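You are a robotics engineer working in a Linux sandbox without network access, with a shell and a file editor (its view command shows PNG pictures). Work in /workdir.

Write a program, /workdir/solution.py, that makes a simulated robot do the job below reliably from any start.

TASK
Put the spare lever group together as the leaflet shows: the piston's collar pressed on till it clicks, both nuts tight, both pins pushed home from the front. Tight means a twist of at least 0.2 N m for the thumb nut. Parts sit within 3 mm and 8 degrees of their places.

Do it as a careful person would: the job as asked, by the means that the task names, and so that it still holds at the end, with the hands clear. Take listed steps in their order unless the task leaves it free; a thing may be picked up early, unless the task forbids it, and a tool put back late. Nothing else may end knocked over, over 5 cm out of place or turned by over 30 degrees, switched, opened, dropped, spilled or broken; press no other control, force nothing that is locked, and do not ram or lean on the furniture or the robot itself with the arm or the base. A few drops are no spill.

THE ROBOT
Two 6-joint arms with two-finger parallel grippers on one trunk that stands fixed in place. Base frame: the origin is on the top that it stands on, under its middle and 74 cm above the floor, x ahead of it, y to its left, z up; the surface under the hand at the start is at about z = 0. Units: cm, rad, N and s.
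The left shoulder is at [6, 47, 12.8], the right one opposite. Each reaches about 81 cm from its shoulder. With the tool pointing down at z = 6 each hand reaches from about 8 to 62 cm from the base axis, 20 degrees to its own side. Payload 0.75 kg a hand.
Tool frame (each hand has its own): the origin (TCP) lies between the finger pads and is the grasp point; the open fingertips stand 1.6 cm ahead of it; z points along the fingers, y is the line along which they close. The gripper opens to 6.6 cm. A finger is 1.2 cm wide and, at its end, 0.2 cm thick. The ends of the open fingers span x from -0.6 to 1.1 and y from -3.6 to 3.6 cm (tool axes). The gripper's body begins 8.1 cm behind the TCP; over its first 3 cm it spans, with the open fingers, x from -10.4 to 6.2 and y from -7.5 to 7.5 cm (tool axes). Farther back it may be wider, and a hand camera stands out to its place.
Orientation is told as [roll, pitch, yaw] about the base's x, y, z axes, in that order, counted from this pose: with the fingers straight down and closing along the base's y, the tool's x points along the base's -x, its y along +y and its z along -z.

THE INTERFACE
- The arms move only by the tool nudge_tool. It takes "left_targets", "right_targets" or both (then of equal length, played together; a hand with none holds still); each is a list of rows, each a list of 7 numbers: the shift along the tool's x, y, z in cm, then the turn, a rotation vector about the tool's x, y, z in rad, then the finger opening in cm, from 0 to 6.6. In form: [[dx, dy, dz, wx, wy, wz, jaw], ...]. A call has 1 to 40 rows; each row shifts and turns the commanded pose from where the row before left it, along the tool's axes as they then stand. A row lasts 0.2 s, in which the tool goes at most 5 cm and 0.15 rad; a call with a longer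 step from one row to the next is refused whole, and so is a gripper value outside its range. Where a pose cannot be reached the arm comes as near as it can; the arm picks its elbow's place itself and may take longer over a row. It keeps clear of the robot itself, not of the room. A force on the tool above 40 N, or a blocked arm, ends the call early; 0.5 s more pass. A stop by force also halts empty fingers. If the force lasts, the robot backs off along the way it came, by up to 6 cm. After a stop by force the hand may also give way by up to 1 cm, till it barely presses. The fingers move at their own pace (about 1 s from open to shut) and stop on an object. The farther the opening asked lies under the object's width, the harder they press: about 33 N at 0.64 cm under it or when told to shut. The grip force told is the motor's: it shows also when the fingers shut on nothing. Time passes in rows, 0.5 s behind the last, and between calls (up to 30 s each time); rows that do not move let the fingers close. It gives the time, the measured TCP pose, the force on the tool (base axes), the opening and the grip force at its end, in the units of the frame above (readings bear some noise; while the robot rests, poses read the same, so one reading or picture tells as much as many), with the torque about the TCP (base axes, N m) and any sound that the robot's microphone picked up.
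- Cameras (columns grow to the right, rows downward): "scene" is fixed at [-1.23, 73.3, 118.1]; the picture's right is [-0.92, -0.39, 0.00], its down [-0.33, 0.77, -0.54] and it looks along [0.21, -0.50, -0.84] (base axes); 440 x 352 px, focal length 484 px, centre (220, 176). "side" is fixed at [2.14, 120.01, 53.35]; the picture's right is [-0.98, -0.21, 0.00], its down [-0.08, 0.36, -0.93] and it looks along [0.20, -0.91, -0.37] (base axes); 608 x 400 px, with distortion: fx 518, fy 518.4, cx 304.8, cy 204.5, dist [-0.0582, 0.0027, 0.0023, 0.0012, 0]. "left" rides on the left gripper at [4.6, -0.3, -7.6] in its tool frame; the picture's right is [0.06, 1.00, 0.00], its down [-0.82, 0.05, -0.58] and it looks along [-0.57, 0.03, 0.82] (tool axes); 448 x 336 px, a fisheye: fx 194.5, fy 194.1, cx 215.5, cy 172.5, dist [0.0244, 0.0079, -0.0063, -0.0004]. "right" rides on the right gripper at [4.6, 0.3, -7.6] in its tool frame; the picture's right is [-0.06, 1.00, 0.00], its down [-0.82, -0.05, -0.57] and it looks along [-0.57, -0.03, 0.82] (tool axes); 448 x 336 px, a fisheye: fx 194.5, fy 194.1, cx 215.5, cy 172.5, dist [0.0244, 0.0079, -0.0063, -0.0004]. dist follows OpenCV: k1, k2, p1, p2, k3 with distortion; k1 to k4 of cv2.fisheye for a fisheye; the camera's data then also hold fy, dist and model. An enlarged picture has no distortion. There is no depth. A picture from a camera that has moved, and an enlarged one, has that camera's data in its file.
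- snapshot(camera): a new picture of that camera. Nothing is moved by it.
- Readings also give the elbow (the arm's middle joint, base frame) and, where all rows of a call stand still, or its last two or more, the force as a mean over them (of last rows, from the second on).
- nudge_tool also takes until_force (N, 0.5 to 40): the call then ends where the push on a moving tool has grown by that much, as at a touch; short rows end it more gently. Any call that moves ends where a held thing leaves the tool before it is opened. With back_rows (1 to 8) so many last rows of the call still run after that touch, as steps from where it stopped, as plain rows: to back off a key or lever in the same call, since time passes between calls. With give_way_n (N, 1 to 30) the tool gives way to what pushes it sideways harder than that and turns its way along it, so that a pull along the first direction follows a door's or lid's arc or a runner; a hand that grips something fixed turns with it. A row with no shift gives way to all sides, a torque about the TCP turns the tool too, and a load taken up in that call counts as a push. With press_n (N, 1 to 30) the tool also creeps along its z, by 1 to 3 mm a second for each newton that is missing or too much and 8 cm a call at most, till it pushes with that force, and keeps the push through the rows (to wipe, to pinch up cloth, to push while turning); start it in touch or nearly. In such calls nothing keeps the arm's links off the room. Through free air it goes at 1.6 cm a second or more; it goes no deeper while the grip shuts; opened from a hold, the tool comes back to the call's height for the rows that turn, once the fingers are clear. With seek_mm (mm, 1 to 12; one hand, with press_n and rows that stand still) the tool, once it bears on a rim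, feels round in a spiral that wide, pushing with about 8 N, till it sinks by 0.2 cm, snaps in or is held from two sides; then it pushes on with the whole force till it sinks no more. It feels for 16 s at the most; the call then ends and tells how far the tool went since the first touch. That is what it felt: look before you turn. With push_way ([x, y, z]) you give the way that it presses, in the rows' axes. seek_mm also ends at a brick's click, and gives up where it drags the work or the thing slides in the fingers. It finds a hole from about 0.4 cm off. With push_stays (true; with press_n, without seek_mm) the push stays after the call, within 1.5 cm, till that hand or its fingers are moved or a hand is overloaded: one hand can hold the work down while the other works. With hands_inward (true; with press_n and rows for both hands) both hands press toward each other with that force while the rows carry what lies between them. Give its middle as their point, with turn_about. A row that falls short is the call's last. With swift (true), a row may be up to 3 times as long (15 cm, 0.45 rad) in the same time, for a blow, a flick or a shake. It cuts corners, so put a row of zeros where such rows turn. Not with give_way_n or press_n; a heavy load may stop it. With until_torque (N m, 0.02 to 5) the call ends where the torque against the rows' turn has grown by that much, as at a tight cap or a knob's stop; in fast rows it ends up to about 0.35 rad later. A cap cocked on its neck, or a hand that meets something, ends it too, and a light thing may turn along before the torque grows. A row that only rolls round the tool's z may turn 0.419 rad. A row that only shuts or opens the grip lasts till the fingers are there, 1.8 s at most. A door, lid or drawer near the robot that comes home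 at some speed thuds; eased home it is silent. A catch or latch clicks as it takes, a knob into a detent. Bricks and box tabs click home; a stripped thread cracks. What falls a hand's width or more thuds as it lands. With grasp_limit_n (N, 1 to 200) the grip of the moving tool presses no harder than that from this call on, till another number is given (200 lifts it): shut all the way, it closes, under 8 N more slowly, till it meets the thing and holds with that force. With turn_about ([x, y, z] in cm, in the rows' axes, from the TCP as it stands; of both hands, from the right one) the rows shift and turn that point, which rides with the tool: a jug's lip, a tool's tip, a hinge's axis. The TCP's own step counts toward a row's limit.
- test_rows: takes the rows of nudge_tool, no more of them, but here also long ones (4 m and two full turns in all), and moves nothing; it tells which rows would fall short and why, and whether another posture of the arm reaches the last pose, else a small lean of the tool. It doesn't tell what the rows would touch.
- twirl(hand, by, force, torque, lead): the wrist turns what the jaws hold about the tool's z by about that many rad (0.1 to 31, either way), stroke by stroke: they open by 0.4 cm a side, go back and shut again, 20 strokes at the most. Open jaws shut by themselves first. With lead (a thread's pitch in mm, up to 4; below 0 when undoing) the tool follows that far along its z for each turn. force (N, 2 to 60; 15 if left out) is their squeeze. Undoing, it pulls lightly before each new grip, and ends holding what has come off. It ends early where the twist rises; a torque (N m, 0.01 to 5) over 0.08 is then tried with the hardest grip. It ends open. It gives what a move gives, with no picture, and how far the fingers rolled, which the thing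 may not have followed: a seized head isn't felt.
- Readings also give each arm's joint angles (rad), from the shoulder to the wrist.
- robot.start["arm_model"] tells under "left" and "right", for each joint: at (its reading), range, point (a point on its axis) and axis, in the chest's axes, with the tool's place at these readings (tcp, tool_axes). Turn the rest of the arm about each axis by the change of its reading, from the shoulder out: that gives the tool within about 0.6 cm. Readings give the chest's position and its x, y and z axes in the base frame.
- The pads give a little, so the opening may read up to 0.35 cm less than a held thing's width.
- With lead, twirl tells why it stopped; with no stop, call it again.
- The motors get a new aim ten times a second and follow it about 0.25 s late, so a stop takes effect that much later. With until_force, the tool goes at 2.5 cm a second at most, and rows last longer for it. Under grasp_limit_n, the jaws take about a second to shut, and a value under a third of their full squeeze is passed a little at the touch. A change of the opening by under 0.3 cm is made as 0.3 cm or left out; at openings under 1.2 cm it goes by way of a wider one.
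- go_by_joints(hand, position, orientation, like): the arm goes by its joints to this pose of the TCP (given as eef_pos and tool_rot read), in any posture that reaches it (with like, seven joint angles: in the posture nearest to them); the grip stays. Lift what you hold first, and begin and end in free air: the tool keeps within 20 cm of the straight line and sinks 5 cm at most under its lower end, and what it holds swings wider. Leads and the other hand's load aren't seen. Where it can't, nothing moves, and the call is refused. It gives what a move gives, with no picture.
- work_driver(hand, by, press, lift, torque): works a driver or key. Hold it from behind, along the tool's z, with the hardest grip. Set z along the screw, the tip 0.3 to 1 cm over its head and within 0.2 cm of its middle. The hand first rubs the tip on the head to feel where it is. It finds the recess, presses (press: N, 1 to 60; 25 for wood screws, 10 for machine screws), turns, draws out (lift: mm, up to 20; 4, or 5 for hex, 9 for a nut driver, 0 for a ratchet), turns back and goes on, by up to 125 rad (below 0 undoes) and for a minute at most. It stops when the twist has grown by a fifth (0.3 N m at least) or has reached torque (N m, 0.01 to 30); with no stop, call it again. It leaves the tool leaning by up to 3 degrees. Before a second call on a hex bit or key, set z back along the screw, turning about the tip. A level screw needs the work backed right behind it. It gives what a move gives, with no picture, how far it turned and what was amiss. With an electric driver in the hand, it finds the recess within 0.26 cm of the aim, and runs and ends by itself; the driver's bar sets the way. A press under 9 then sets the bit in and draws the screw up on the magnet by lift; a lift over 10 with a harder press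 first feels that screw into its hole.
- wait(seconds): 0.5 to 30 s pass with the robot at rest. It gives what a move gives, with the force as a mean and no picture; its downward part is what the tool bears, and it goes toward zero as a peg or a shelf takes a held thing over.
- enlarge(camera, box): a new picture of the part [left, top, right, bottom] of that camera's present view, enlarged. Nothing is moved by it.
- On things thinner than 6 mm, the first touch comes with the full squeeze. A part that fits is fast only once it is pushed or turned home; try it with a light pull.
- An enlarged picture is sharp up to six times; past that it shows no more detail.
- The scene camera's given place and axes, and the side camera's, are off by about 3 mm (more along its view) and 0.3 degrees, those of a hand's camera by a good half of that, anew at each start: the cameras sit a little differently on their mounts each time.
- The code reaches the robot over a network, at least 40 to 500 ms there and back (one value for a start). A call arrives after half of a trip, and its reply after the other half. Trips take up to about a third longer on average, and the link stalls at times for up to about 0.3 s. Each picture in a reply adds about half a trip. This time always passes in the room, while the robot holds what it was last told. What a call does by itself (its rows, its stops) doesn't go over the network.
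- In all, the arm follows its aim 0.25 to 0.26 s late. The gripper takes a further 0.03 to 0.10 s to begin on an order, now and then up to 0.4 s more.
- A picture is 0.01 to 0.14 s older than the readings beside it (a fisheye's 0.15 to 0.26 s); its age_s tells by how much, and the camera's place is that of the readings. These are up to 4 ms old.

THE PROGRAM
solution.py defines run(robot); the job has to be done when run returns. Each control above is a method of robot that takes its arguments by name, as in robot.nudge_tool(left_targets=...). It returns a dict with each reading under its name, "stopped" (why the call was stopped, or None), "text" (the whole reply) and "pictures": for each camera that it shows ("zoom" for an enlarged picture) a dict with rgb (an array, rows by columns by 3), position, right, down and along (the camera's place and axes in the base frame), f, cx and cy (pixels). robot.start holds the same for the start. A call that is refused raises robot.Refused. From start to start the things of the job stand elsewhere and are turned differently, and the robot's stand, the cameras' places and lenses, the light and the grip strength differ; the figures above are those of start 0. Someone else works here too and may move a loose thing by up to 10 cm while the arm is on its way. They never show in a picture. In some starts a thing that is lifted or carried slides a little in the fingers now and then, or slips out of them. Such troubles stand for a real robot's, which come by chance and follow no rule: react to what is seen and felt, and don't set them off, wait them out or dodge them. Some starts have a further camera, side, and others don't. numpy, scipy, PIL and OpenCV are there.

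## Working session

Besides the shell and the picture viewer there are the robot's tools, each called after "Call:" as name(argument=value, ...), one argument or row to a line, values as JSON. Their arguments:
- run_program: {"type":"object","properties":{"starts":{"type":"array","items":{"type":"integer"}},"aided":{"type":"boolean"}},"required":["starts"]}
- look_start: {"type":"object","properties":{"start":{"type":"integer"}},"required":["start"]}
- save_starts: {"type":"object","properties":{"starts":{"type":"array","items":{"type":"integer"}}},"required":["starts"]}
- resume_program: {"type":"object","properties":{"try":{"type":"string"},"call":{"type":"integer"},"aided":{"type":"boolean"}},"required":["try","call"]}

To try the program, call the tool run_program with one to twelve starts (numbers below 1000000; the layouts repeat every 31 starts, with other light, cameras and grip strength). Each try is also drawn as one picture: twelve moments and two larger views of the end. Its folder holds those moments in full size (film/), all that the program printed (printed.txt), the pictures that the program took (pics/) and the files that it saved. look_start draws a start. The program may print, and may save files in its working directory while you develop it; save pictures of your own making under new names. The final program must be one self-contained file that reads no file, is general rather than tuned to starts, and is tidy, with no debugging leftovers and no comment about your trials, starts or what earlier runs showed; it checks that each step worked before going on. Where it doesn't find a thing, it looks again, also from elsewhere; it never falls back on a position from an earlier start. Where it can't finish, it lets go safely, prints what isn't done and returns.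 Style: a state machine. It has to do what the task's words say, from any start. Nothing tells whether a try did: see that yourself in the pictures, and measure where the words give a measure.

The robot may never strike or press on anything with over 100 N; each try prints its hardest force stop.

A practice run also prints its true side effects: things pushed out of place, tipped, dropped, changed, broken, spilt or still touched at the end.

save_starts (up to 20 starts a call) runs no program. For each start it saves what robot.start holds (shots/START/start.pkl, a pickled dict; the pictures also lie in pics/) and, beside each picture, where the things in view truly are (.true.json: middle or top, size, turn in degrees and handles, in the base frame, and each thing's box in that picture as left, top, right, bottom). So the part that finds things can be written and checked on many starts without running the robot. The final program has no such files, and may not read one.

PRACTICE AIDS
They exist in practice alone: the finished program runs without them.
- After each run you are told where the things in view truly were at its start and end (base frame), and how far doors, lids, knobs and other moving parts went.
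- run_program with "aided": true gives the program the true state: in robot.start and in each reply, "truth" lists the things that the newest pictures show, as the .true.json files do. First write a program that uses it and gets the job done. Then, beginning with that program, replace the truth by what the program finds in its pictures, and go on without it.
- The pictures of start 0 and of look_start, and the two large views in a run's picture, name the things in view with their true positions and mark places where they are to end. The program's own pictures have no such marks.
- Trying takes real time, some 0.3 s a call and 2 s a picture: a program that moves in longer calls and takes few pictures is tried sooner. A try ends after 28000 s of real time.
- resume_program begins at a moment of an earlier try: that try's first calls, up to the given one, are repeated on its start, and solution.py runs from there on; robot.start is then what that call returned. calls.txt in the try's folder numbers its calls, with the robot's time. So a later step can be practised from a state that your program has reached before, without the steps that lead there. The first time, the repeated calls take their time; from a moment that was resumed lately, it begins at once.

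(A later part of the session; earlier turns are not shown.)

```bash
cd /workdir && cat src/j_hands.py src/h_views.py
```

```text
# ---------------------------------------------------------------- taking, carrying and setting down

SOFT_GRIP_N = 4.0
LOAD_SAG = (0, 0.3, 0.25, 0, 0.15, 0)
LEADS = {PIN: (0, 0, 2.5), LEVER: (POST_X / 2, 0, -0.8)}  # the point of a part that goes in first
AIMS_ASIDE = 0.13 * np.array([(0, 0), (0, 0), (0, 1), (0, -1), (1, 0), (-1, 0)])  # of one try after the other at a gate


def slip(pose, slide, swing):
    """The covariance of a held part's pose if it slides between the fingers, and swings about the line between them."""
    lever = lever_to(pose[:3, 3], PINCH - 0.3 * UP)
    return lever @ np.diag([slide, slide / 6, slide, swing / 4, swing, swing / 4]) ** 2 @ lever.T


class Hands(Finder):
    """The cell with the skills that all parts need."""

    def rooms(self, thing):
        return {arm: self.room(arm, [thing], alone=True) for arm in self.arms}

    def reckon_with(self, kg):
        for arm in self.arms:
            arm.payload = kg

    def look(self, arm, things, points=None, least=0.36):
        """Measure things in one picture from the hand; gives a fit or None for each."""
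        if points is None:
            points = np.vstack([carry(t.world(), HEAD_TOP) if t.kind is HEAD else t.points() for t in things])
        picture = self.picture(arm.camera, points, 190 if things[0].kind is NUT else 90)
        return [self.measure(picture, arm.camera, thing, least) for thing in things]

    def sight(self, arm, thing):
        """Measure a thing that is about to be handled; if it is not near where it was, it is lost."""
        turn_shows = thing.kind.symmetry > 0 or not (thing.berth or stands_up(thing.world()))
        for across, least in ((0.1, 0.36), (1.0, 0.5)):
            self.belief.loosen(thing, spread(across, 0, 0, 0.1 * across * turn_shows))
            if self.look(arm, [thing], least=least)[0]:
                return
        if thing.berth and self.is_hidden(arm.camera, thing):
            raise Trouble(f"the {thing.kind.name} is hidden")
        thing.lose()
        raise Trouble(f"the {thing.kind.name} is not where it was")

    def sight_all(self, arm, things):
        for thing, fit in zip(things, self.look(arm, things)):
            if fit is None:
                self.sight(arm, thing)

    def look_at_load(self, arm, guides=()):
        """See how the part lies in the fingers now; the first of the `guides` has to be seen too."""
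        self.belief.loosen(arm.held, slip(arm.held.pose, 0.06, 0.015))
        groups = [[arm.held], guides] if arm.held.kind is PIN else [[arm.held, *guides]]  # a pin is too thin for a wide view
        fits = [fit for things in groups if things for fit in self.look(arm, things)]
        if fits[0] is None and not self.find_load(arm):
            raise Trouble(f"the {arm.held.kind.name} is not seen in the hand")
        if guides and fits[1] is None and not self.is_hidden(arm.camera, guides[0]):
            self.sight(arm, guides[0])

    def find_load(self, arm):
        """Look for a held part that has slid or swung far in the fingers."""
        thing, camera = arm.held, arm.camera
        poses = [shift(*PINCH) @ frame(rot_y(a)) @ shift(*-PINCH) @ thing.pose for a in np.arange(-4, 5) * 0.17]
        picture = self.picture(camera, carry(arm.world(), np.vstack([carry(pose, thing.kind.points) for pose in poses])))
        axes, blockers = in_axes(camera.pose[:3, :3].T), self.blockers(camera, thing)
        fits = [locate(picture, thing.body(), inv(camera.pose) @ pose, axes @ slip(pose, 0.35, 0.07) @ axes.T, blockers, tries=2)
                for pose in poses]
        best = max((fit for fit in fits if fit and fit.count >= 20), key=lambda fit: fit.score, default=None)
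        if best is None or best.score < 0.42:
            return False
        pose = camera.pose @ best.pose
        thing.put(pose, slip(pose, 0.2, 0.05), arm)
        return self.look(arm, [thing])[0] is not None

    def approach(self, arm, goal):
        """Travel to a posture just above the parts, with the other arm out of the way."""
        self.park(self.other(arm))
        self.travel(arm, goal, self.check_table)

    def take(self, thing, move):
        """Come down on a part, looking at it till it is seen to lie still, grip it and lift it into free air."""
        arm, grip, kind, berth = move.arm, move.grip, thing.kind, thing.berth
        room = self.room(arm, [thing], alone=True)

        def tool():
            return thing.world() @ move.take.turn @ grip.pose

        def back():
            return way_off(kind, thing.world(), grip, berth)

        self.set_jaw(arm, wide_for(grip))
        self.approach(arm, (way_out(arm, tool(), back(), arm.jaw, room, rise=4.0) or move.take.way)[-1])
        if thing.holder:
            self.sight(arm, thing.holder)
        self.sight(arm, thing)
        if kind is PISTON and not berth:
            self.sight_tongue(arm.camera, thing)
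        for _ in range(5):
            self.settle(arm, shift(*back()) @ tool(), tolerance=0.3, slack=0.5, tries=2, speed=1.2)
            before = thing.middle()
            self.sight(arm, thing)
            if norm(thing.middle() - before) < 0.3:
                break
        self.settle(arm, shift(*back()) @ tool(), way=-unit(back()), tolerance=0.12, slack=0.4)
        arm.lane = unit(back())
        if self.ease(arm, tool(), 0.9) > 0.35:
            raise Trouble(f"the fingers met something beside the {kind.name}")
        self.settle(arm, tool(), tolerance=0.16, slack=0.17, tries=2)
        out = back()
        self.play(arm, arm.rows_to_rest())
        self.set_jaw(arm, 0.0, grasp_limit_n=SOFT_GRIP_N if kind is SEAL or kind is PIN and berth else 200)
        if not -(0.8 if kind is SEAL else 0.6) < arm.width - grip.width < 0.3:
            raise Trouble(f"the grip on the {kind.name} is {arm.width:.2f} cm wide")
        pose, thing.taken_from = inv(arm.world()) @ thing.world() @ move.take.turn, thing.whereabouts()
        pose[1, 3] = inv(grip.pose)[1, 3]
        thing.put(pose, slip(pose, 0.1, 0.03) + spread(0.04, 0.04, 0.012, 0.015), arm)
        arm.held, arm.grip_width = thing, max(arm.width, grip.width)
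        arm.doubt_aim(LOAD_SAG)
        if kind is PIN and berth:
            self.draw_out(arm, berth, move.take.turn)
            out = arm.lane = UP
        way = way_out(arm, arm.world(), out, arm.width, room, self.load_of(arm))
        if way is None:
            raise Trouble(f"no way to lift the {kind.name}")
        self.drive(arm, way[1:], 0.8)
        self.look_at_load(arm)

    def draw_out(self, arm, berth, turn):
        """Pull the lightly held pin from its hole bit by bit; if it binds and its holder follows, put it back."""
        pin, way, start = arm.held, berth.way(), arm.world()
        for pull in (1.0, 2.0, 3.3):
            self.ease(arm, shift(*way * pull - UP * 0.02) @ start, 0.55)
            self.belief.loosen(pin, slip(pin.pose, 0.1, 0.05))
            self.doubt_place(berth, 0.5)
            picture = self.picture(arm.camera, np.vstack([pin.points(), carry(berth.world(), CUBE * 3.5)]))
            holder_seen = self.measure(picture, arm.camera, berth.holder, 0.45)
            self.measure(picture, arm.camera, pin)
            if not holder_seen or (pin.world() - berth.world())[:3, 3] @ way < pull - 0.65:
                self.ease(arm, start, 0.55)
                self.doubt_place(berth, 0.5)
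                self.let_go(arm, berth, turn)
                raise Trouble("the pin does not come out")
        self.play(arm, arm.rows_to_rest() + [STILL] * 3, grasp_limit_n=200)

    def bring(self, arm, place, guides=()):
        """Carry the held part to the start of its way in, and through each gate; gives the turn that it has there."""
        thing, kind = arm.held, arm.held.kind
        stand, drop = stand_with_load(arm, place, self.room(arm, alone=True), 30.0)
        if stand is None:
            raise Trouble(f"the {kind.name} cannot be brought to its place in this grip")

        def tool(distance, aside=(0, 0)):
            return shift(*turn_onto(UP, place.way()) @ (*aside, 0)) @ place.world(distance) @ stand.turn @ inv(thing.pose)

        def lead():
            return carry(thing.pose, LEADS.get(kind, (0, 0, 0)))

        def reaches(goal, step, within):
            return self.miss(arm, goal, lead(), -place.way())[1] < 0.15 or self.ease(arm, goal, step, lead()) < within

        def passes(gate, end, aside):
            self.look_at_load(arm, guides)
            self.settle(arm, tool(gate + 0.35, aside), lead(), -place.way())
            for distance in place.bends():
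                self.ease(arm, tool(distance, aside), 0.7, lead())
            if reaches(tool(max(gate - 0.65, end), aside), 1.2, 0.3) and reaches(tool(end, aside), 0.9, 0.5):
                return True
            self.ease(arm, tool(min(gate + 1.2, place.back)), 1.2, lead())
            self.belief.loosen(thing, slip(thing.pose, 0.1, 0.04))
            self.doubt_after_push(place)
            return False

        self.approach(arm, stand.way[-1])
        self.doubt_place(place)
        self.look_at_load(arm, guides)
        self.settle(arm, tool(place.back), lead(), -place.way(), tolerance=0.25, slack=0.3, tries=2, speed=1.0)
        arm.lane = place.way()
        for gate, end in zip(place.gates, [gate + 0.6 for gate in place.gates[1:]] + [drop]):
            if not any(passes(gate, end, aside) for aside in AIMS_ASIDE):
                raise Trouble(f"the {kind.name} does not go in")
        if not place.gates:
            reaches(tool(drop), 0.8, 0.5)
        return stand.turn

    def doubt_place(self, place, slid=0.1):
        """What a place stands on may have slid a little."""
        base = place.holder
        while base and base.holder:
            base = base.holder
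        if base:
            self.belief.loosen(base, spread(slid, 0, 0, 0.08 * slid))

    def doubt_after_push(self, place):
        self.doubt_place(place)
        if place.slides:
            self.belief.loosen(place.holder, np.diag([0.2 + 0.5 * abs(place.slid()), 0, 0, 0, 0, 0]) ** 2)

    def let_go(self, arm, place, turn):
        """Open the fingers a little, and draw the hand back into free air."""
        thing = arm.held
        self.play(arm, arm.rows_to_rest())
        self.set_jaw(arm, loose_for(arm.grip_width), rows=3, grasp_limit_n=200)
        arm.held = None
        self.reckon_with(0.0)
        arm.doubt_aim(LOAD_SAG)
        if place.holder:
            thing.put(place.pose @ turn, spread(0.05, 0.05, 0.005, 0.02), place.holder, place)
        else:
            thing.put(place.pose @ turn, spread(0.3, 0.02, 0.003, 0.05))
        self.withdraw(arm, [thing])

    def set_down(self, arm, anyhow=False):
        """Set the held part down on a free spot in its pose of rest, or `anyhow` as it hangs; tells whether it was."""
        thing, room = arm.held, self.room(arm, alone=True)
        with suppress(Trouble):
            self.look_at_load(arm)
        hanging = frame(DOWNWARD) @ thing.pose
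        hanging[:3, 3] -= carry(hanging, thing.kind.points).min(0)
        for rest, limit in itertools.product([rest_of(thing.kind)] + [hanging] * anyhow, (2.0, 30.0)):
            for spot in free_spots(thing.kind, rest, room, thing.middle()[:2])[::7]:
                stand, drop = stand_with_load(arm, spot, room, limit)
                if stand:
                    self.approach(arm, stand.way[-1])
                    self.ease(arm, spot.world(drop) @ stand.turn @ inv(thing.pose), 0.9)
                    self.let_go(arm, spot, stand.turn)
                    return True
        return False

    def withdraw(self, arm, near):
        """Back off the way the hand came till it is past the things that it is `near`, then go up into free air."""
        load, axis, room = self.load_of(arm), arm.lane, self.room(arm, near)
        ends = (carry(arm.world(), np.vstack([load, finger_points(arm.width)])) @ axis).min()
        past = max([0.5] + [(t.points() @ axis).max() - ends + 0.6 for t in near])
        past = past if axis[2] > 0.9 else min(past, 3.3)
        for distance in (past, 0.6 * past, 0.3 * past, 0.3):
            way = way_out(arm, arm.world(), axis * distance, arm.width, room, load, rise=2.0)
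            if way:
                arm.lane = UP
                return self.drive(arm, way[1:], 1.0)
        raise Trouble(f"no way out for the {arm.name} hand")

    def retreat(self, arm):
        """Get the hand into free air from wherever it was stopped."""
        free = clearance(arm, arm.q, arm.width, self.room(arm), self.load_of(arm)) > FREE_AIR - 0.5
        if free and lowest(arm, arm.q, NO_LOAD) > 8 and (arm.held or arm.jaw > 0):
            return
        if not arm.held and arm.jaw < JAW_MAX:
            self.set_jaw(arm, arm.width + 0.8, rows=3, grasp_limit_n=200)
        hand = carry(arm.world(), np.vstack([self.load_of(arm), finger_points(arm.width)]))
        near = [t for t in self.things if t.placed and t is not arm.held
                and Room(t.solids(), table=False).distance(hand).min() < 0.6]
        try:
            self.withdraw(arm, near)
        except Trouble:
            self.play(arm, [[*map(float, arm.world()[2, :3]), 0.0, 0.0, 0.0]] * 6)
            arm.forget_aim()
            arm.lane = UP

    def check_load(self, arm, place):
        """If the fingers have shut, the part has gone on into the `place` that it was entering, or else it is lost."""
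        thing = arm.held
        if not thing or self.attempt(arm, [STILL] * 3) or arm.width > arm.grip_width - (1.5 if thing.kind is SEAL else 0.5):
            return
        arm.held, M, rest = None, thing.world(), rest_of(thing.kind)
        below = flat(M[0, 3], M[1, 3], 0, yaw_of(M @ inv(rest))) @ rest
        thing.put(place.pose, spread(0.05, 0.05, 0.005, 0.02), place.holder, place if place.holder else None)
        if not place.has_entered(M):
            over_place, thing.may_have_fallen = norm((M - place.world())[:2, 3]) < 1.5, True
            thing.lose([thing.taken_from, (below, None, None)] + [thing.whereabouts()] * int(over_place))
# ---------------------------------------------------------------- what stands out from the table

def grid(*ranges):
    return np.stack(np.meshgrid(*(np.arange(*r) for r in ranges), indexing="ij"), -1).astype(float)


WORK_AREA = grid((2, 60.1, 0.5), (-52, 52.1, 0.5), (0, 1)).reshape(-1, 3)
TALLEST = 19.5  # of the things on the table, but for leaflets and walls
LEAFLET_SLOPE = 0.28  # a leaflet that stands on the table leans back by at least this much


def hues(rgb):
    """How green, how warm and how bright each pixel is."""
    r, g, b = np.log(cv2.GaussianBlur(rgb.astype(np.float32), (0, 0), 0.6) + 3).transpose(2, 0, 1)
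    return np.dstack([g - (r + b) / 2, r - b, g])


class View:
    """A picture, with the pixels that show the bare table, dark things, and anything but the robot."""

    def __init__(self, picture, camera, robot_solids):
        self.picture, self.camera = picture, camera
        self.reading = camera.holder and camera.holder.reading.copy()
        self.open = ~self.covered(robot_solids, 2)
        if camera.holder:
            tips = picture.project(carry(inv(camera.pose), [PINCH + (0, s * camera.holder.width / 2, 0) for s in (-1, 1)]))
            v, u = np.indices(self.open.shape)
            margin = 0.03 * picture.f[0]
            between = (u > tips[0, 0] + margin) & (u < tips[1, 0] - margin) & (v < picture.centre[1] + 0.5 * picture.f[0])
            self.open &= between | (v < tips[:, 1].min() - margin)
        hue = hues(picture.rgb)
        if camera.table_hue is None:
            seen = self.sample(hue, WORK_AREA[::7])[self.sample(self.open, WORK_AREA[::7])]
            near = (seen[:, 0] > 0.07) & (seen[:, 0] < 0.25) & (seen[:, 1] < 0.8)
            for _ in range(3):
                camera.table_hue = np.median(seen[near], 0) if near.any() else None
                near = near.any() and (np.abs(seen - camera.table_hue) < (0.05, 0.12, 0.6)).all(1)
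        off = hue - (9.0 if camera.table_hue is None else camera.table_hue)
        unlike = (off[..., 0] / 0.06) ** 2 + (off[..., 1] / 0.16) ** 2
        like = ((unlike < 0.5) & (np.abs(off[..., 2]) < 0.7)).astype(np.float32)
        shade = cv2.GaussianBlur(off[..., 2].astype(np.float32) * like, (0, 0), 9) / (cv2.GaussianBlur(like, (0, 0), 9) + 0.01)
        lighter = off[..., 2] - shade
        self.table = unlike + (lighter / 0.42) ** 2 < 1
        self.dark = ~self.table & (lighter < -0.1) & (off[..., 1] < 0.3 + 0.3 * lighter ** 2)

    def pose(self):
        """Where the camera was, by what is known now."""
        arm = self.camera.holder
        return arm.pose_at(self.reading + arm.offsets) @ self.camera.pose if arm else self.camera.pose

    def sample(self, image, points):
        """The image's values at points of the base frame; zero for those outside the picture."""
        local = carry(inv(self.pose()), points)
        uv = self.picture.project(local)
        inside = self.picture.shows(uv, 1) & (local[..., 2] > 1)
        u, v = np.moveaxis(np.round(uv * inside[..., None]).astype(int), -1, 0)
        return image[v, u] * inside.reshape(inside.shape + (1,) * (image.ndim - 2))

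    def covered(self, solids, margin):
        """The pixels that these solids cover."""
        image, back = np.zeros(self.picture.rgb.shape[:2], np.uint8), inv(self.pose())
        for solid in solids:
            points = carry(back, solid_skin(solid, 3.0))
            uv = self.picture.project(points[points[:, 2] > 0.2 * np.linalg.norm(points, axis=1)])
            if len(uv) > 2:
                cv2.fillConvexPoly(image, cv2.convexHull(np.round(uv).astype(np.int32)), 1)
        return cv2.dilate(image, np.ones((2 * margin + 1,) * 2)) > 0

    def marks(self, kind):
        """The pixels that may show a part of this kind."""
        if kind in (SEAL, NUT):
            return self.dark
        return ~self.table & ~self.dark if kind is SPACER else ~self.table

    def lacks(self, thing):
        """Whether the bare table shows where a thing is believed to stand."""
        points = thing.points()
        seen = self.sample(self.open, points)
        bare = self.sample(cv2.erode(self.table.astype(np.uint8), np.ones((3, 3))) > 0, points)
        return seen.mean() > 0.5 and bare[seen].mean() > (0.15 if thing.kind in (HEAD, BOARD) else 0.5)

    def likely_poses(self, kind, rest, spots, taken):
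        """Poses at which a thing in its pose of `rest` is all marked, with little that is marked round its foot."""
        marks, usable = self.marks(kind), self.open & ~taken
        play = max(1, round(0.3 * self.picture.f[0] / max(self.pose()[2, 3], 40.0)))
        wide = cv2.dilate(marks.astype(np.uint8), np.ones((2 * play + 1,) * 2)) > 0
        body = carry(rest, kind.points)
        inner = body[np.random.default_rng(0).permutation(len(body))[:60]]
        foot = body[body[:, 2] < body[:, 2].min() + 1.3] * (1, 1, 0)
        ways = np.array([rot_z(a)[:, 0] for a in np.arange(24) * math.pi / 12])
        rim = np.array([foot[r > r.max() - 0.02].mean(0) for r in ways @ foot.T]) + ways
        span = 0.0 if stands_up(rest) and kind.symmetry != 1 and kind is not COVER else math.pi * (1 if kind is COVER else 2)
        spots = spots[::1 if kind.radius < 10 else 3]
        spots = spots[self.sample(wide & usable, spots + inner[np.argmin(np.linalg.norm(inner, axis=1))])]
        eye, rated = self.pose()[:3, 3], []
        for yaw in np.arange(0, span + 0.01, 1.1 / min(kind.radius, 11.0)):
            R, here = rot_z(yaw).T, spots
            for point in inner[:12] @ R:
                here = here[~self.sample(self.open & ~wide, here + point)]
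            here = here[self.sample(usable, here[:, None] + inner[:12] @ R).mean(1) > 0.6]
            sight = eye - here
            facing = -(sight @ (ways @ R).T) * body[:, 2].max() < sight[:, 2:]
            bare = (self.sample(usable & ~marks, here[:, None] + rim @ R) & facing).sum(1) / facing.sum(1)
            here, bare = here[bare > 0.35], bare[bare > 0.35]
            seen = self.sample(usable, here[:, None] + inner @ R)
            filled = (self.sample(wide, here[:, None] + inner @ R) & seen).sum(1) / (seen.sum(1) + 0.5)
            score = filled ** 4 * bare
            rated += [(score[i], flat(*here[i], yaw) @ rest) for i in np.argsort(-score)[:20 if span else 400]]
        picked, shapes, large = [], np.full((1, *inner.shape), np.inf), kind.radius > 10
        for score, pose in sorted(rated, key=lambda r: -r[0]):
            if score < 0.3 or len(picked) == (8 if large else 50):
                break
            if np.linalg.norm(shapes - carry(pose, inner), axis=2).mean(1).min() > max(2.2, 0.4 * kind.radius):
                picked.append(pose)
                shapes = np.vstack([shapes, carry(pose, inner)[None]])
        return picked if large else sorted(picked, key=lambda pose: -self.overlap(kind, pose, taken))[:6]

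    def overlap(self, kind, pose, others):
        """How well the marked pixels at and round a thing match its outline, from 0 to 1."""
        eye, body = self.pose()[:3, 3], carry(pose, kind.points)
        shadow = eye + (body - eye) * eye[2] / np.maximum(eye[2] - body[:, 2:], 5.0)
        pitch = max(0.15, np.ptp(shadow, axis=0).max() / 90)
        spots = grid(*((low - 1.5, high + 1.5, pitch) for low, high in zip(shadow.min(0)[:2], shadow.max(0))), (0, 1))[:, :, 0]
        local = carry(inv(pose), spots.reshape(-1, 3))
        inside = np.any([s.hides(carry(inv(pose), eye), local, 1.01) for s in kind.body], 0).reshape(spots.shape[:2])
        near = (ndimage.distance_transform_edt(~inside) * pitch < 1.3) & self.sample(self.open & ~others, spots)
        marked = self.sample(self.marks(kind), spots) & near
        return (inside & marked).sum() / max((inside & near | marked).sum(), 1)


class Unsurveyed:
    """Before the table has been seen, something tall may stand anywhere on it."""

    @staticmethod
    def distance(points):
        return outside(points[:, 2] - TALLEST, 14.0 - points[:, 0])


class Clutter:
    """The things that are no part of the job, as the space that no view shows to be empty."""

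    LOW, HIGH = np.array([4.0, -66.0, 0.0]), np.array([74.0, 66.0, 29.0])

    def __init__(self, views, known):
        cells = grid(*zip(self.LOW, self.HIGH))
        empty = np.zeros(cells.shape[:3], bool)
        for view in views:
            bare = ndimage.distance_transform_edt(view.table & view.open) / view.picture.f[0]
            empty |= view.sample(bare, cells) * np.linalg.norm(cells - view.pose()[:3, 3], axis=-1) > 0.6
        foreign = sum(view.sample(~view.table & view.open & ~view.covered(known, 3), cells[:, :, 0]) * 1 for view in views)
        apart = Room(known, table=False).distance(cells[:, :, 0].reshape(-1, 3)).reshape(foreign.shape) > 2.0
        foot = ndimage.binary_opening(~empty[:, :, 0] & (foreign >= 2) & apart, np.ones((2, 2)))
        standing = foot[:, :, None] & (np.cumsum(empty, 2) == 0)
        walls = ndimage.maximum_filter(ndimage.uniform_filter(foot * 1.0, 19, mode="nearest") > 0.88, 25)
        towers = ndimage.binary_opening(standing[:, :, 9] & ~walls, np.ones((4, 4)))
        overhang = (ndimage.distance_transform_edt(~towers) < 5.5) & towers.any() & apart
        hanging = ndimage.binary_opening(~empty & overhang[:, :, None] & (cells[..., 2] > 8), np.ones((2, 2, 2)))
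        leaning = np.dstack([np.roll(foot, int(z * LEAFLET_SLOPE), 0) for z in cells[0, 0, :, 2]])
        self.solid = np.where(walls[:, :, None], standing & leaning, standing & (cells[..., 2] <= TALLEST))
        self.solid |= hanging & (cells[..., 2] <= TALLEST) & (leaning | ~standing | ~walls[:, :, None])
        self.field = ndimage.distance_transform_edt(~self.solid) - 0.5

    def distance(self, points):
        inside = np.clip(points, self.LOW, self.HIGH - 1)
        near = ndimage.map_coordinates(self.field, (inside - self.LOW).T, order=1)
        return np.maximum(near, np.hypot(np.maximum(near, 0), np.linalg.norm(points - inside, axis=1)) - 0.01)
```

```bash
cd /workdir && cat src/g_plan.py src/h_moves.py
```

```text
# ---------------------------------------------------------------- grips

class Grip:
    """The tool's pose in a part's frame, the part's width there, and how much this grip is to be avoided."""

    def __init__(self, pose, width, cost):
        self.pose, self.width, self.cost = pose, width, cost


def pinch(point, width, lean, azimuth=0.0, depth=0.0, cost=0.0, at=np.eye(4), ends=PINCH):
    """A grip from above, leaning about the line along which the fingers close; their ends go `depth` past `point`."""
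    R = rot_z(azimuth) @ DOWNWARD @ rot_y(math.radians(lean))
    return Grip(at @ frame(R, point + R @ (depth * UP - ends)), width, cost)


def poke(z, width, lean, cost, at=np.eye(4)):
    """A pose of the fingers in which the lower corners of their ends bear on a face at height z."""
    return pinch((0, 0, z), width, lean, cost=cost, at=at, ends=PINCH - (0.45 * np.clip(lean / 10, -1, 1), 0, 0))


ON_ROLL_AXIS = PINCH * (0, 0, 1)
USUAL_LEANS = (0, 8, -8, 16, -16, 24, -24, 32, -32, -40)
HEAD_UP = frame(rot_x(math.pi))  # a pin's frame, turned over
PIN_LEANS = [(sign * lean, ((lean - 50) / 40) ** 2 + tip_hidden)
             for lean in (75, 65, 55, 45, 30, 15) for sign, tip_hidden in ((-1, 0), (1, 0.7))]


def grips_for(kind, pose):
    """The grips for a part of this kind that lies at this pose."""
    def upright(z, width, leans=USUAL_LEANS, x=0.0, y=0.0, cost=0.0, depth=0.0, **more):
        return [pinch((x, y, z + (0 if depth else 0.45 * abs(math.sin(math.radians(lean))))), width, lean, depth=depth,
                      cost=cost + (lean / 30) ** 2, **more) for lean in leans]

    if kind in TIPPED and not stands_up(pose):
        heights, width, depth = ((3.4,), 5.43, 0.9) if kind is LINER else ((4.3, 7.5), 1.6, 0.6)
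        return [pinch((0, 0, z), width, sign * lean, math.pi / 2, depth, ((lean - 45) / 50) ** 2 + z - heights[0])
                for z in heights for lean in range(30, 121, 10) for sign in (1, -1)]
    if kind is LINER:
        return upright(6.25, 6.0, depth=1.1)
    if kind is PISTON:
        return upright(11.45, 0.8) + [g for a in range(12) for g in upright(9.6, 1.6, azimuth=a * math.pi / 12, cost=0.6)]
    if kind in (SEAL, SPACER):
        return upright(0.25, 2 * kind.high[0])
    if kind is COLLAR:
        return upright(0.7, 2.7)
    if kind is NUT:
        return upright(0.6, 2.6, ends=ON_ROLL_AXIS)
    if kind is COVER:
        return [g for y in np.arange(-3.5, 3.6, 0.5) for g in upright(
            0.25, 5.8, range(-45, 36, 5), y=y, azimuth=math.pi / 2, cost=(y / 2) ** 2)]
    if kind is LEVER:
        return [g for a in (0, math.pi) for g in upright(-0.3, 1.68, x=1.7, azimuth=a)]
    from_the_tip = [(sign * lean, 1 + lean / 90) for lean in range(90, 151, 12) for sign in (1, -1) if pose[2, 3] < 2]
    return [pinch((0, 0, 0.95), 1.38, lean, depth=0.35, cost=cost, at=HEAD_UP) for lean, cost in PIN_LEANS + from_the_tip]


def turns_of(kind, count=24):
    """The turns about its z that leave a part as it is."""
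    return [flat(0, 0, 0, a) for a in np.linspace(0, 2 * math.pi, kind.symmetry or count, endpoint=False)]


# ---------------------------------------------------------------- postures and ways

FINGER_ROOM = np.tile(np.minimum(0.25 * (PINCH[2] - FINGER_SKIN[:, 2]), 1.2) + 0.1, 2)
LINK_RADIUS, FREE_AIR, TRAVEL_HEIGHTS = 4.5, 1.8, (17.5, 20.5, 24.0, 28.5)
NO_LOAD = np.zeros((0, 3))
BETWEEN_FINGERS = PINCH - np.outer(np.arange(0, 8, 1.5), UP)


def posture_cost(arm, q):
    """Low for postures far from the arm's limits, above all from a straight elbow, with the forearm little rolled."""
    near = np.r_[np.minimum(q - JOINT_LOW, JOINT_HIGH - q) / (0.3, 0.2, 0.3, 0.3, 0.3, 0.4),
                 (SHOULDER_LIFTS - arm.burden(q)) / 12]
    straight = max(0.0, 1.0 + ELBOW_SET - q[2])
    return float((np.maximum(1 - near, 0) ** 2).sum() + 14 * straight ** 2 + 0.03 * q[5] ** 2 + 0.2 * q[3] ** 2)


def link_clearance(arm, links, room):
    away = np.linalg.norm(links[:, :2] - arm.shoulder[:2], axis=1) > 18
    return room.distance(links[away], 10.0).min() - LINK_RADIUS if away.any() else 5.0


def elbow_room(arm, q, width, room, own=None):
    """The least share of the room that each part of the hand would like; `own` is the thing between the fingers."""
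    fingers, palm, links = arm.outline_at(q, width)
    shares = [(room.distance(fingers, 2.0) / FINGER_ROOM).min(), room.distance(palm, 3.0).min() / 2.5,
              link_clearance(arm, links, room) / 2.5]
    return min(shares + ([own.distance(palm, 1.5).min() / 1.0] if own else []))


def clearance(arm, q, width, room, load):
    fingers, palm, links = arm.outline_at(q, width)
    points = np.vstack([fingers[::3], palm, carry(arm.pose_at(q), np.vstack([load, BETWEEN_FINGERS]))])
    return min(room.distance(points).min(), link_clearance(arm, links, room) + 1.0)


def leaned_into_reach(arm, tool, pivot, bend=0.62):
    """The posture for a pose, with the hand leaning about `pivot` if it has to, to reach it or to keep the elbow's `bend`."""
    axis = unit(np.cross(pivot - arm.shoulder, UP)) * np.sign(norm((pivot - arm.shoulder)[:2]) - 32)
    for lean in np.radians(np.arange(0, 39, 1.5)):
        q = arm.reach(shift(*pivot) @ frame(rot(axis * lean)) @ shift(*-pivot) @ tool)
        if q is not None and q[2] > ELBOW_SET + bend:
            return q
    return None


def way_out(arm, tool, back, width, room, load=NO_LOAD, rise=0.0):
    """Postures from a pose out into free air: straight by `back`, then up by `rise` at least. None if there is no way."""
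    way = [arm.reach(shift(*back * t) @ tool, 0.8) for t in np.linspace(0, 1, int(norm(back) / 1.5) + 2)]
    if any(q is None for q in way):
        return None
    tool = shift(*back) @ tool
    hanging = carry(tool, np.vstack([load, PINCH]))
    pivot = np.r_[carry(tool, PINCH)[:2], hanging[:, 2].min()]
    for height in np.arange(1.5, 26, 1.5):
        q = leaned_into_reach(arm, shift(z=height) @ tool, pivot + UP * height)
        if q is None or elbow_room(arm, q, width, room) < 0.15:
            return None
        way.append(q)
        if height >= rise and clearance(arm, q, width, room, load) >= FREE_AIR:
            return way
    return None


class Stand:
    """How an arm stands to hold a part at some pose: the part's turn, the way out from there, and the cost."""

    def __init__(self, turn, way, cost):
        self.turn, self.way, self.cost = turn, way, cost


def best_stand(arm, pose, kind, grip, back, width, room, loaded, limit=9.0, slack=0.0):
    """The best way to hold a part of this kind at `pose` with this grip, or None."""
    options = []
    for turn in turns_of(kind):
        q, drawn_back = (arm.reach(shift(*back * t) @ pose @ turn @ grip.pose, slack) for t in (0, 1))
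        if q is not None and drawn_back is not None:
            options.append((max(posture_cost(arm, q), posture_cost(arm, drawn_back)), q, turn))
    own = Room(posed(pose, kind.solids), table=False)
    load = carry(inv(grip.pose), kind.points) if loaded else NO_LOAD
    options.sort(key=lambda o: o[0])
    rated = []
    for _ in range(6):
        while options and options[0][0] < min([limit] + [r[0] for r in rated]):
            cost, q, turn = options.pop(0)
            share = elbow_room(arm, q, width, room, own)
            if share > 0.15:
                rated.append((cost + 4 * max(0.0, 1 - share) ** 2 + 20 * max(0.0, 0.27 - share), turn))
        rated.sort(key=lambda r: r[0])
        if not rated or rated[0][0] >= limit:
            break
        cost, turn = rated.pop(0)
        way = way_out(arm, pose @ turn @ grip.pose, back, width, room, load)
        if way and any(way_up(arm, way[-1], width, room, load, height, 1.8) for height in TRAVEL_HEIGHTS[1:3]):
            return Stand(turn, way, cost)
    return None


def lowest(arm, q, load):
    return carry(arm.pose_at(q), np.vstack([load, PINCH]))[:, 2].min()


def lifted(arm, q, load, height):
    """The posture with the hand straight above, leaning if it has to, and all that hangs above `height`."""
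    tool, rise = arm.pose_at(q), height - lowest(arm, q, load)
    above = leaned_into_reach(arm, shift(z=rise) @ tool, carry(tool, PINCH) + UP * rise) if rise > 0 else q
    return swung_up(arm, q, load, height) if above is None or np.abs(above - q).max() > 1.0 else above


def swung_up(arm, q, load, height):
    """The posture with the arm swung up about the shoulder till all that hangs is above `height`."""
    q = q.copy()
    while lowest(arm, q, load) < height and q[1] > JOINT_LOW[1] + 0.3:
        q[1] -= 0.03
        q[4] = min(q[4] + 0.03, max(q[4], JOINT_HIGH[4] - 0.05))
        if q[1] + q[2] > 2.2:
            q[2] -= 0.03
            q[4] = min(q[4] + 0.03, JOINT_HIGH[4] - 0.05)
    return q


def free_way(arm, postures, width, room, load, margin):
    """Whether straight lines in joint space through these postures keep clear by `margin`, or less near the ends."""
    ends = [(arm.pose_at(q)[:3, 3], clearance(arm, q, width, room, load) - 0.4) for q in (postures[0], postures[-1])]
    slack = max(0.3, arm.excess(postures[0]), arm.excess(postures[-1]))
    for a, b in zip(postures, postures[1:]):
        count = int(np.abs((b - a) * (55, 55, 40, 20, 20, 12)).max() / 2.0) + 1
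        for t in np.arange(1, count + 1) / count:
            q = a + (b - a) * t
            wanted = min([margin] + [spare + 0.2 * norm(arm.pose_at(q)[:3, 3] - end) for end, spare in ends])
            if arm.excess(q) > slack + 0.01 or clearance(arm, q, width, room, load) < wanted:
                return False
    return True


def way_up(arm, q, width, room, load, height, margin):
    """Postures from `q` in free air up to a height, by a step aside if something overhangs. None if there is no way."""
    def climbs():
        yield [lifted(arm, q, load, height)]
        yield [swung_up(arm, q, load, height)]
        for distance, angle in itertools.product((3, 6, 10), np.arange(8) * math.pi / 4):
            aside = arm.reach(shift(*rot_z(angle)[:, 0] * distance + UP * 1.5) @ arm.pose_at(q))
            if aside is not None:
                yield [aside, lifted(arm, aside, load, height)]

    for stops in climbs():
        if (arm.excess(stops[-1]) <= max(0.3, arm.excess(q)) and clearance(arm, stops[-1], width, room, load) > margin
                and free_way(arm, [q, *stops], width, room, load, margin)):
            return stops
    return None


def route(arm, goal, width, room, load):
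    """The postures up and over the top of what stands on the table, and those down to `goal`; None if there is no way."""
    start = arm.q
    if norm(arm.pose_at(start)[:3, 3] - arm.pose_at(goal)[:3, 3]) < 7 and free_way(arm, [start, goal], width, room, load, 3.0):
        return [], [goal]
    for margin, height in itertools.product((3.0, 1.5), TRAVEL_HEIGHTS):
        up = way_up(arm, start, width, room, load, height, margin)
        down = up and way_up(arm, goal, width, room, load, height, margin)
        for pull in (0, 0.3, 0.6) if down else ():
            drawn = [np.clip(swung_up(arm, q + (0, -pull, pull, 0, 0, 0), load, height), JOINT_LOW, JOINT_HIGH)
                     for q in (up[-1], down[-1]) if pull]
            if free_way(arm, [up[-1], *drawn, down[-1]], width, room, load, margin):
                return [*up, *drawn, down[-1]], [*down[:-1], goal]
    return None
# ---------------------------------------------------------------- planning to move a part

RELAY_COST, RELAY_AREA = 2.0, np.array([18.0, 0.0])
CROWDING = 13.0  # a part this near may be in the way of a hand


class Place:
    """Where a part is to rest: a pose on `holder`, or on the table if there is none.

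    The part comes along `axis` from `back` cm away and is let go `drop` cm before it is there.
    `gates` are the distances on that way at which it meets an opening.
    """

    slides = False

    def __init__(self, holder, pose, back, drop=0.05, gates=(), axis=UP):
        self.holder, self.pose, self.back, self.drop, self.gates, self.axis = holder, pose, back, drop, gates, axis

    def way(self):
        return self.holder.world()[:3, :3] @ self.axis if self.holder else self.axis

    def world(self, distance=0.0):
        return shift(*self.way() * distance) @ (self.holder.world() @ self.pose if self.holder else self.pose)

    def has_entered(self, pose):
        """Whether a part at this pose is past the first gate."""
        off = (pose - self.world())[:3, 3]
        along = off @ self.way()
        return bool(self.gates) and along < self.gates[0] - 0.3 and norm(off - along * self.way()) < 0.8

    def bends(self):
        """The distances between which the way in steps aside."""
        return ()


class PinHole(Place):
    """A pin's place in the lever. If the lever `slides`, the pin's tip takes it along to where the holes are in line."""

    TIP_IN, IN_LINE = 2.18, -0.04

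    def __init__(self, lever, x, slides):
        super().__init__(lever, shift(x, -0.84, 0) @ ALONG_Y, 3.7, 0.08, [2.5], FRONT)
        self.slides = slides

    def slid(self):
        return self.holder.pose[0, 3] - self.IN_LINE if self.slides else 0.0

    def world(self, distance=0.0):
        return shift(*-self.holder.world()[:3, 0] * self.slid() * (distance < self.TIP_IN)) @ super().world(distance)

    def bends(self):
        return (self.TIP_IN, self.TIP_IN - 0.01) if self.slid() > 0.25 else ()


class Move:
    """An arm and a grip to bring a part to a place, with how the arm stands to take it."""

    def __init__(self, arm, grip, place, take, cost):
        self.arm, self.grip, self.place, self.take, self.cost = arm, grip, place, take, cost


def wide_for(grip):
    return min(grip.width + 1.4, JAW_MAX)


def loose_for(width):
    return min(width + (1.4 if width < 2 else 0.8), JAW_MAX)


def way_off(kind, pose, grip, berth):
    """The straight way by which a part is taken up; the open fingers come by it too."""
    if berth:
        return berth.way() * max(1.0, float((berth.world(berth.back) - pose)[:3, 3] @ berth.way()))
    ends = carry(pose @ grip.pose, PINCH)[2]
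    return UP * max(1.0, carry(pose, kind.points)[:, 2].max() - ends + 0.7)


def stand_to_take(arm, kind, pose, grip, room, berth, limit):
    return best_stand(arm, pose, kind, grip, way_off(kind, pose, grip, berth), wide_for(grip), room, True, limit)


def stand_to_leave(arm, kind, place, grip, room, limit, drop, slack=0.0):
    back = place.way() * (place.back - drop)
    return best_stand(arm, place.world(drop), kind, grip, back, loose_for(grip.width), room, True, limit, slack)


def stand_with_load(arm, place, room, limit):
    """The stand for leaving the held part as it lies in the fingers, or None; and how far before its place to let go."""
    best, drop = None, place.drop
    for sooner in (0.0, 0.2, 0.45):
        stand = stand_to_leave(arm, arm.held.kind, place, Grip(inv(arm.held.pose), arm.width, 0), room,
                               best.cost - 2.0 if best else limit, place.drop + sooner, 0.6)
        if stand:
            best, drop = stand, place.drop + sooner
    return best, drop


def best_move(kind, pose, berth, place, rooms, shunned, limit=9.0):
    """The best way for one of the arms in `rooms` to bring a part from `pose` to its place; None if there is none.

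    Grips like those of the `shunned` moves cost more.
    """
    best = None
    for grip, (arm, room) in itertools.product(sorted(grips_for(kind, pose), key=lambda g: g.cost), rooms.items()):
        cost = grip.cost + sum(move.arm is arm and norm(gap(move.grip.pose, grip.pose)[3:]) < 0.2 for move in shunned)
        left = (best.cost if best else limit) - cost
        leave = left > 0 and stand_to_leave(arm, kind, place, grip, room, left, place.drop)
        take = leave and stand_to_take(arm, kind, pose, grip, room, berth, left - leave.cost)
        if take:
            best = Move(arm, grip, place, take, cost + take.cost + leave.cost)
    return best


def free_spots(kind, rest, room, toward):
    """Places on the table for a part in this pose of `rest`, the roomiest and nearest to `toward` first."""
    yaws = np.arange(8 if kind is LEVER or not stands_up(rest) else 4 if kind.symmetry else 1) * math.pi / 4
    above = Room([], table=False)
    above.back, above.size, above.clutter = room.back, room.size, room.clutter
    rated = []
    for x, y, yaw in itertools.product(np.arange(8, 48, 2.5), np.arange(-30, 31, 2.5), yaws):
        pose = flat(x, y, 0, yaw) @ rest
        free = above.distance(carry(pose, kind.points[::4]), 6.0).min()
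        if free > 2.0:
            rated.append((0.08 * norm(pose[:2, 3] - toward) + 0.25 * (6.0 - free) ** 1.5, pose))
    return [Place(None, pose, 1.5) for _, pose in sorted(rated, key=lambda r: r[0])]


def unlike(spots, count):
    """The first few of these spots that differ much from each other."""
    picked = []
    for spot in spots:
        if len(picked) < count and all(norm(gap(spot.pose, other.pose) * (1, 1, 1, 8, 8, 8)) > 6 for other in picked):
            picked.append(spot)
    return picked


def first_move(thing, place, rooms, shunned):
    """The move that brings a thing to its place, or else to a spot on the table from which that can be done.

    A tipped part that cannot be set upright from where it lies is first laid down with its top toward the shoulder.
    """
    kind, pose, room = thing.kind, thing.world(), next(iter(rooms.values()))
    tipped = kind in TIPPED and not stands_up(pose)
    best = None if tipped else best_move(kind, pose, thing.berth, place, rooms, shunned)
    cost = best.cost if best else math.inf
    if cost < 3.0:
        return best
    for count, spot in enumerate(unlike(free_spots(kind, rest_of(kind), room, RELAY_AREA), 8 if tipped else 24)):
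        if count < 4 or best is None:
            first = best_move(kind, pose, thing.berth, spot, rooms, shunned, min(9.0, cost - RELAY_COST))
            left = first and min(9.0, cost - RELAY_COST - first.cost)
            second = first and best_move(kind, spot.pose, None, place, rooms, shunned, left)
            if second:
                best, cost = first, first.cost + second.cost + RELAY_COST
    for spot in unlike(free_spots(kind, TIPPED[kind], room, RELAY_AREA), 40) if tipped and best is None else ():
        facing = {arm: rooms[arm] for arm in rooms if unit(arm.shoulder - spot.pose[:3, 3]) @ spot.pose[:3, 2] > 0.75}
        best = best or best_move(kind, pose, None, spot, facing, shunned)
    return best


def move_away(thing, crowded, rooms):
    """A move that takes a loose thing that is near a `crowded` point to a spot well away from there; or None."""
    if norm(thing.middle() - crowded) > CROWDING:
        return None
    spots = free_spots(thing.kind, rest_of(thing.kind), next(iter(rooms.values())), RELAY_AREA)
    spots = unlike([spot for spot in spots if norm(spot.pose[:3, 3] - crowded) > CROWDING + 2], 6)
    return next(filter(None, (best_move(thing.kind, thing.world(), None, spot, rooms, []) for spot in spots)), None)
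```

```bash
cd /workdir && ls runs/067_start1013/ && ls runs/067_start1013/pics | wc -l && cat runs/067_start1013/printed.txt | head -30; ls runs/067_start1013/pics | tail -70; cat dev/x12.py; cat dev/x7.py
```

```text
calls.txt
film
film.png
pics
printed.txt
solution.py
950
Trouble while trying to put the first seal on: the left arm stopped in row 20 (left hand): the held thing left the tool; the commanded pose is now the measured one
Trouble while trying to put the first seal on: not found: seal
Trouble while trying to put the first seal on: not found: seal
Trouble while trying to put the first seal on: not found: seal
Trouble while trying to put the first seal on: not found: seal
Trouble while trying to put the first seal on: not found: seal
Trouble while trying to put the first seal on: not found: seal
Not done: put the first seal on; put the spacer ring on; put the second seal on; put the collar on; press the collar till it clicks; put the cover on; start a thumb nut; run a thumb nut down; start a thumb nut; run a thumb nut down; tighten a thumb nut; tighten a thumb nut; turn the piston rod into line; put the lever on; put a pin in; put a pin in; push a pin home; push a pin home
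685_zoom.json
685_zoom.png
686_left.json
686_left.png
687_zoom.json
687_zoom.png
688_zoom.json
688_zoom.png
689_scene.json
689_scene.png
690_zoom.json
690_zoom.png
691_zoom.json
691_zoom.png
692_zoom.json
692_zoom.png
694_zoom.json
694_zoom.png
695_zoom.json
695_zoom.png
696_left.json
696_left.png
697_zoom.json
697_zoom.png
698_zoom.json
698_zoom.png
702_right.json
702_right.png
703_scene.json
703_scene.png
704_zoom.json
704_zoom.png
705_zoom.json
705_zoom.png
706_zoom.json
706_zoom.png
709_right.json
709_right.png
712_zoom.json
712_zoom.png
713_right.json
713_right.png
714_zoom.json
714_zoom.png
715_scene.json
715_scene.png
716_zoom.json
716_zoom.png
717_zoom.json
717_zoom.png
718_zoom.json
718_zoom.png
721_zoom.json
721_zoom.png
722_right.json
722_right.png
723_zoom.json
723_zoom.png
726_right.json
726_right.png
727_scene.json
727_scene.png
728_zoom.json
728_zoom.png
729_zoom.json
729_zoom.png
730_zoom.json
730_zoom.png
732_right.json
732_right.png
# rehearsal on top of x7: the fingers let each part go once or twice on its real way
_attempt=Cell.attempt
G.drops={}; G.rng=None; G.job=None; G.ndrop=0
def attempt(self,arm,rows,**o):
    th=arm.held; job=G.job
    if (th and job and th.kind not in (NUT,PIN) and len(rows)>=12 and not o and G.carrying and job.move.place is job.step.place
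            and G.drops.get(id(th),0)<DEV.get('times',1) and th.kind.name in DEV.get('kinds',th.kind.name)):
        G.drops[id(th)]=G.drops.get(id(th),0)+1; G.ndrop+=1
        k=int(G.rng.integers(5,min(len(rows)-2,DEV.get('late',24))))
        jaw=min(6.6,arm.grip_width+0.5)
        rows=[(r+[arm.jaw])[:7] for r in rows[:k-2]]+[r[:6]+[jaw] for r in rows[k-2:k+1]]+[STILL+[0.0]]*6
        _attempt(self,arm,rows); arm.forget_aim(); job.step.troubles-=1; G.nt=0
        say('DROPPED',th.kind.name,k,arm.world()[:3,3]); G.fell=th; G.fell_at=G.n
        return 'DROP'
    return _attempt(self,arm,rows,**o)
Cell.attempt=attempt
G.carrying=False; G.fell=None
_approach=Hands.approach
def approach(self,arm,goal):
    G.carrying=bool(arm.held)
    try: return _approach(self,arm,goal)
    finally: G.carrying=False
Hands.approach=approach
_search=Job.search
def search(self):
    try: return _search(self)
    finally:
        if G.fell:
            ts=[t for t in truth_list(G.last or {}) if NAMES.get(t['name']) is G.fell.kind]
            say('FELL',G.fell.kind.name,'found' if G.fell.found else 'LOST','calls',G.n-G.fell_at,[(t['centre'],t['tilt'],carry(inv(self.head.world()),t['centre']).round(1).tolist()) for t in ts])
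            G.fell=None
Job.search=search
_p=print
def print(*a):
    if 'DROP' in a[0]: say('PRINT',*a)
    else: _p(*a)
_run=Job.run
def job_run(self):
    G.job=self; G.rng=np.random.default_rng(int(abs(self.cell.robot.start['left_eef_pos'][0])*1000)+DEV.get('seed',0))
    self.steps=[s for s in self.steps if s.thing.kind not in (NUT,PIN)]
    _run(self); _print('drops',G.ndrop)
Job.run=job_run
_print=print
def print(*a):
    say('PRINT',*a); _print(f'[{G.n}]',' '.join(map(str,a)).replace('Trouble while trying to','T:')[:105])
def state_traced(name):
    f=getattr(Job,name)
    @functools.wraps(f)
    def g(self):
        if name=='choose' and DEV.get('ck',1):
            k=sum(s.done for s in self.steps)
            if k!=getattr(G,'k',-1) and not self.cell.missing():
                G.k=k; self.state=self.choose; checkpoint(self,f'{k:02d}')
                if k>=DEV.get('stop',99): return None
        if name!='choose': say('STATE',name,'|',self.step.text,f'| real {time.time()-G.t0:.0f} cpu {time.process_time():.0f}')
        try: r=f(self)
        except Exception as e_:
            if not isinstance(e_,Trouble): say('BUG',traceback.format_exc()); _print('BUG',repr(e_))
            say('TRACE',' < '.join(f.name for f in traceback.extract_tb(sys.exc_info()[2])[::-1] if f.name not in('g','wrapped','w')))
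            G.nt=getattr(G,'nt',0)+1
            if G.nt<5: checkpoint(self,f't{G.n}')
            raise
        if name in('fetch','make_room') and r==self.fit: say('PLAN',self.move.arm.name,f'cost {self.move.cost:.2f} grip {self.move.grip.cost:.2f}','home' if self.move.place is self.step.place else 'RELAY')
        return r
    setattr(Job,name,g)
for n in ('survey','draw_closer','choose','search','fetch','make_room','fit','check','fasten','recover','give_up','finish'): state_traced(n)
TRIES_A_STEP=DEV.get('tries',TRIES_A_STEP)
def run(robot):
    tap=Tap(robot)
    try:
        if DEV.get('from_'):
            job=restore(DEV['from_'],tap); job.cell.robot=tap; G.last=robot.start; G.k=sum(s.done for s in job.steps)
            for s_ in job.steps: s_.__dict__.setdefault('relays',0)
            for s_ in job.steps:
                if s_.thing.kind is PIN and s_.place and not isinstance(s_.place,PinHole): s_.place.__class__=PinHole; s_.place.slides=s_.place.pose[0,3]<-1
            if DEV.get('hook'): exec(DEV['hook'])
            if 'ck_t' in DEV['from_']: job.step.troubles+=1; job.state=job.recover
        else: job=Job(tap)
        job.run()
    except Exception:
        say(traceback.format_exc()); _print(traceback.format_exc()[-600:])
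    finish()
```

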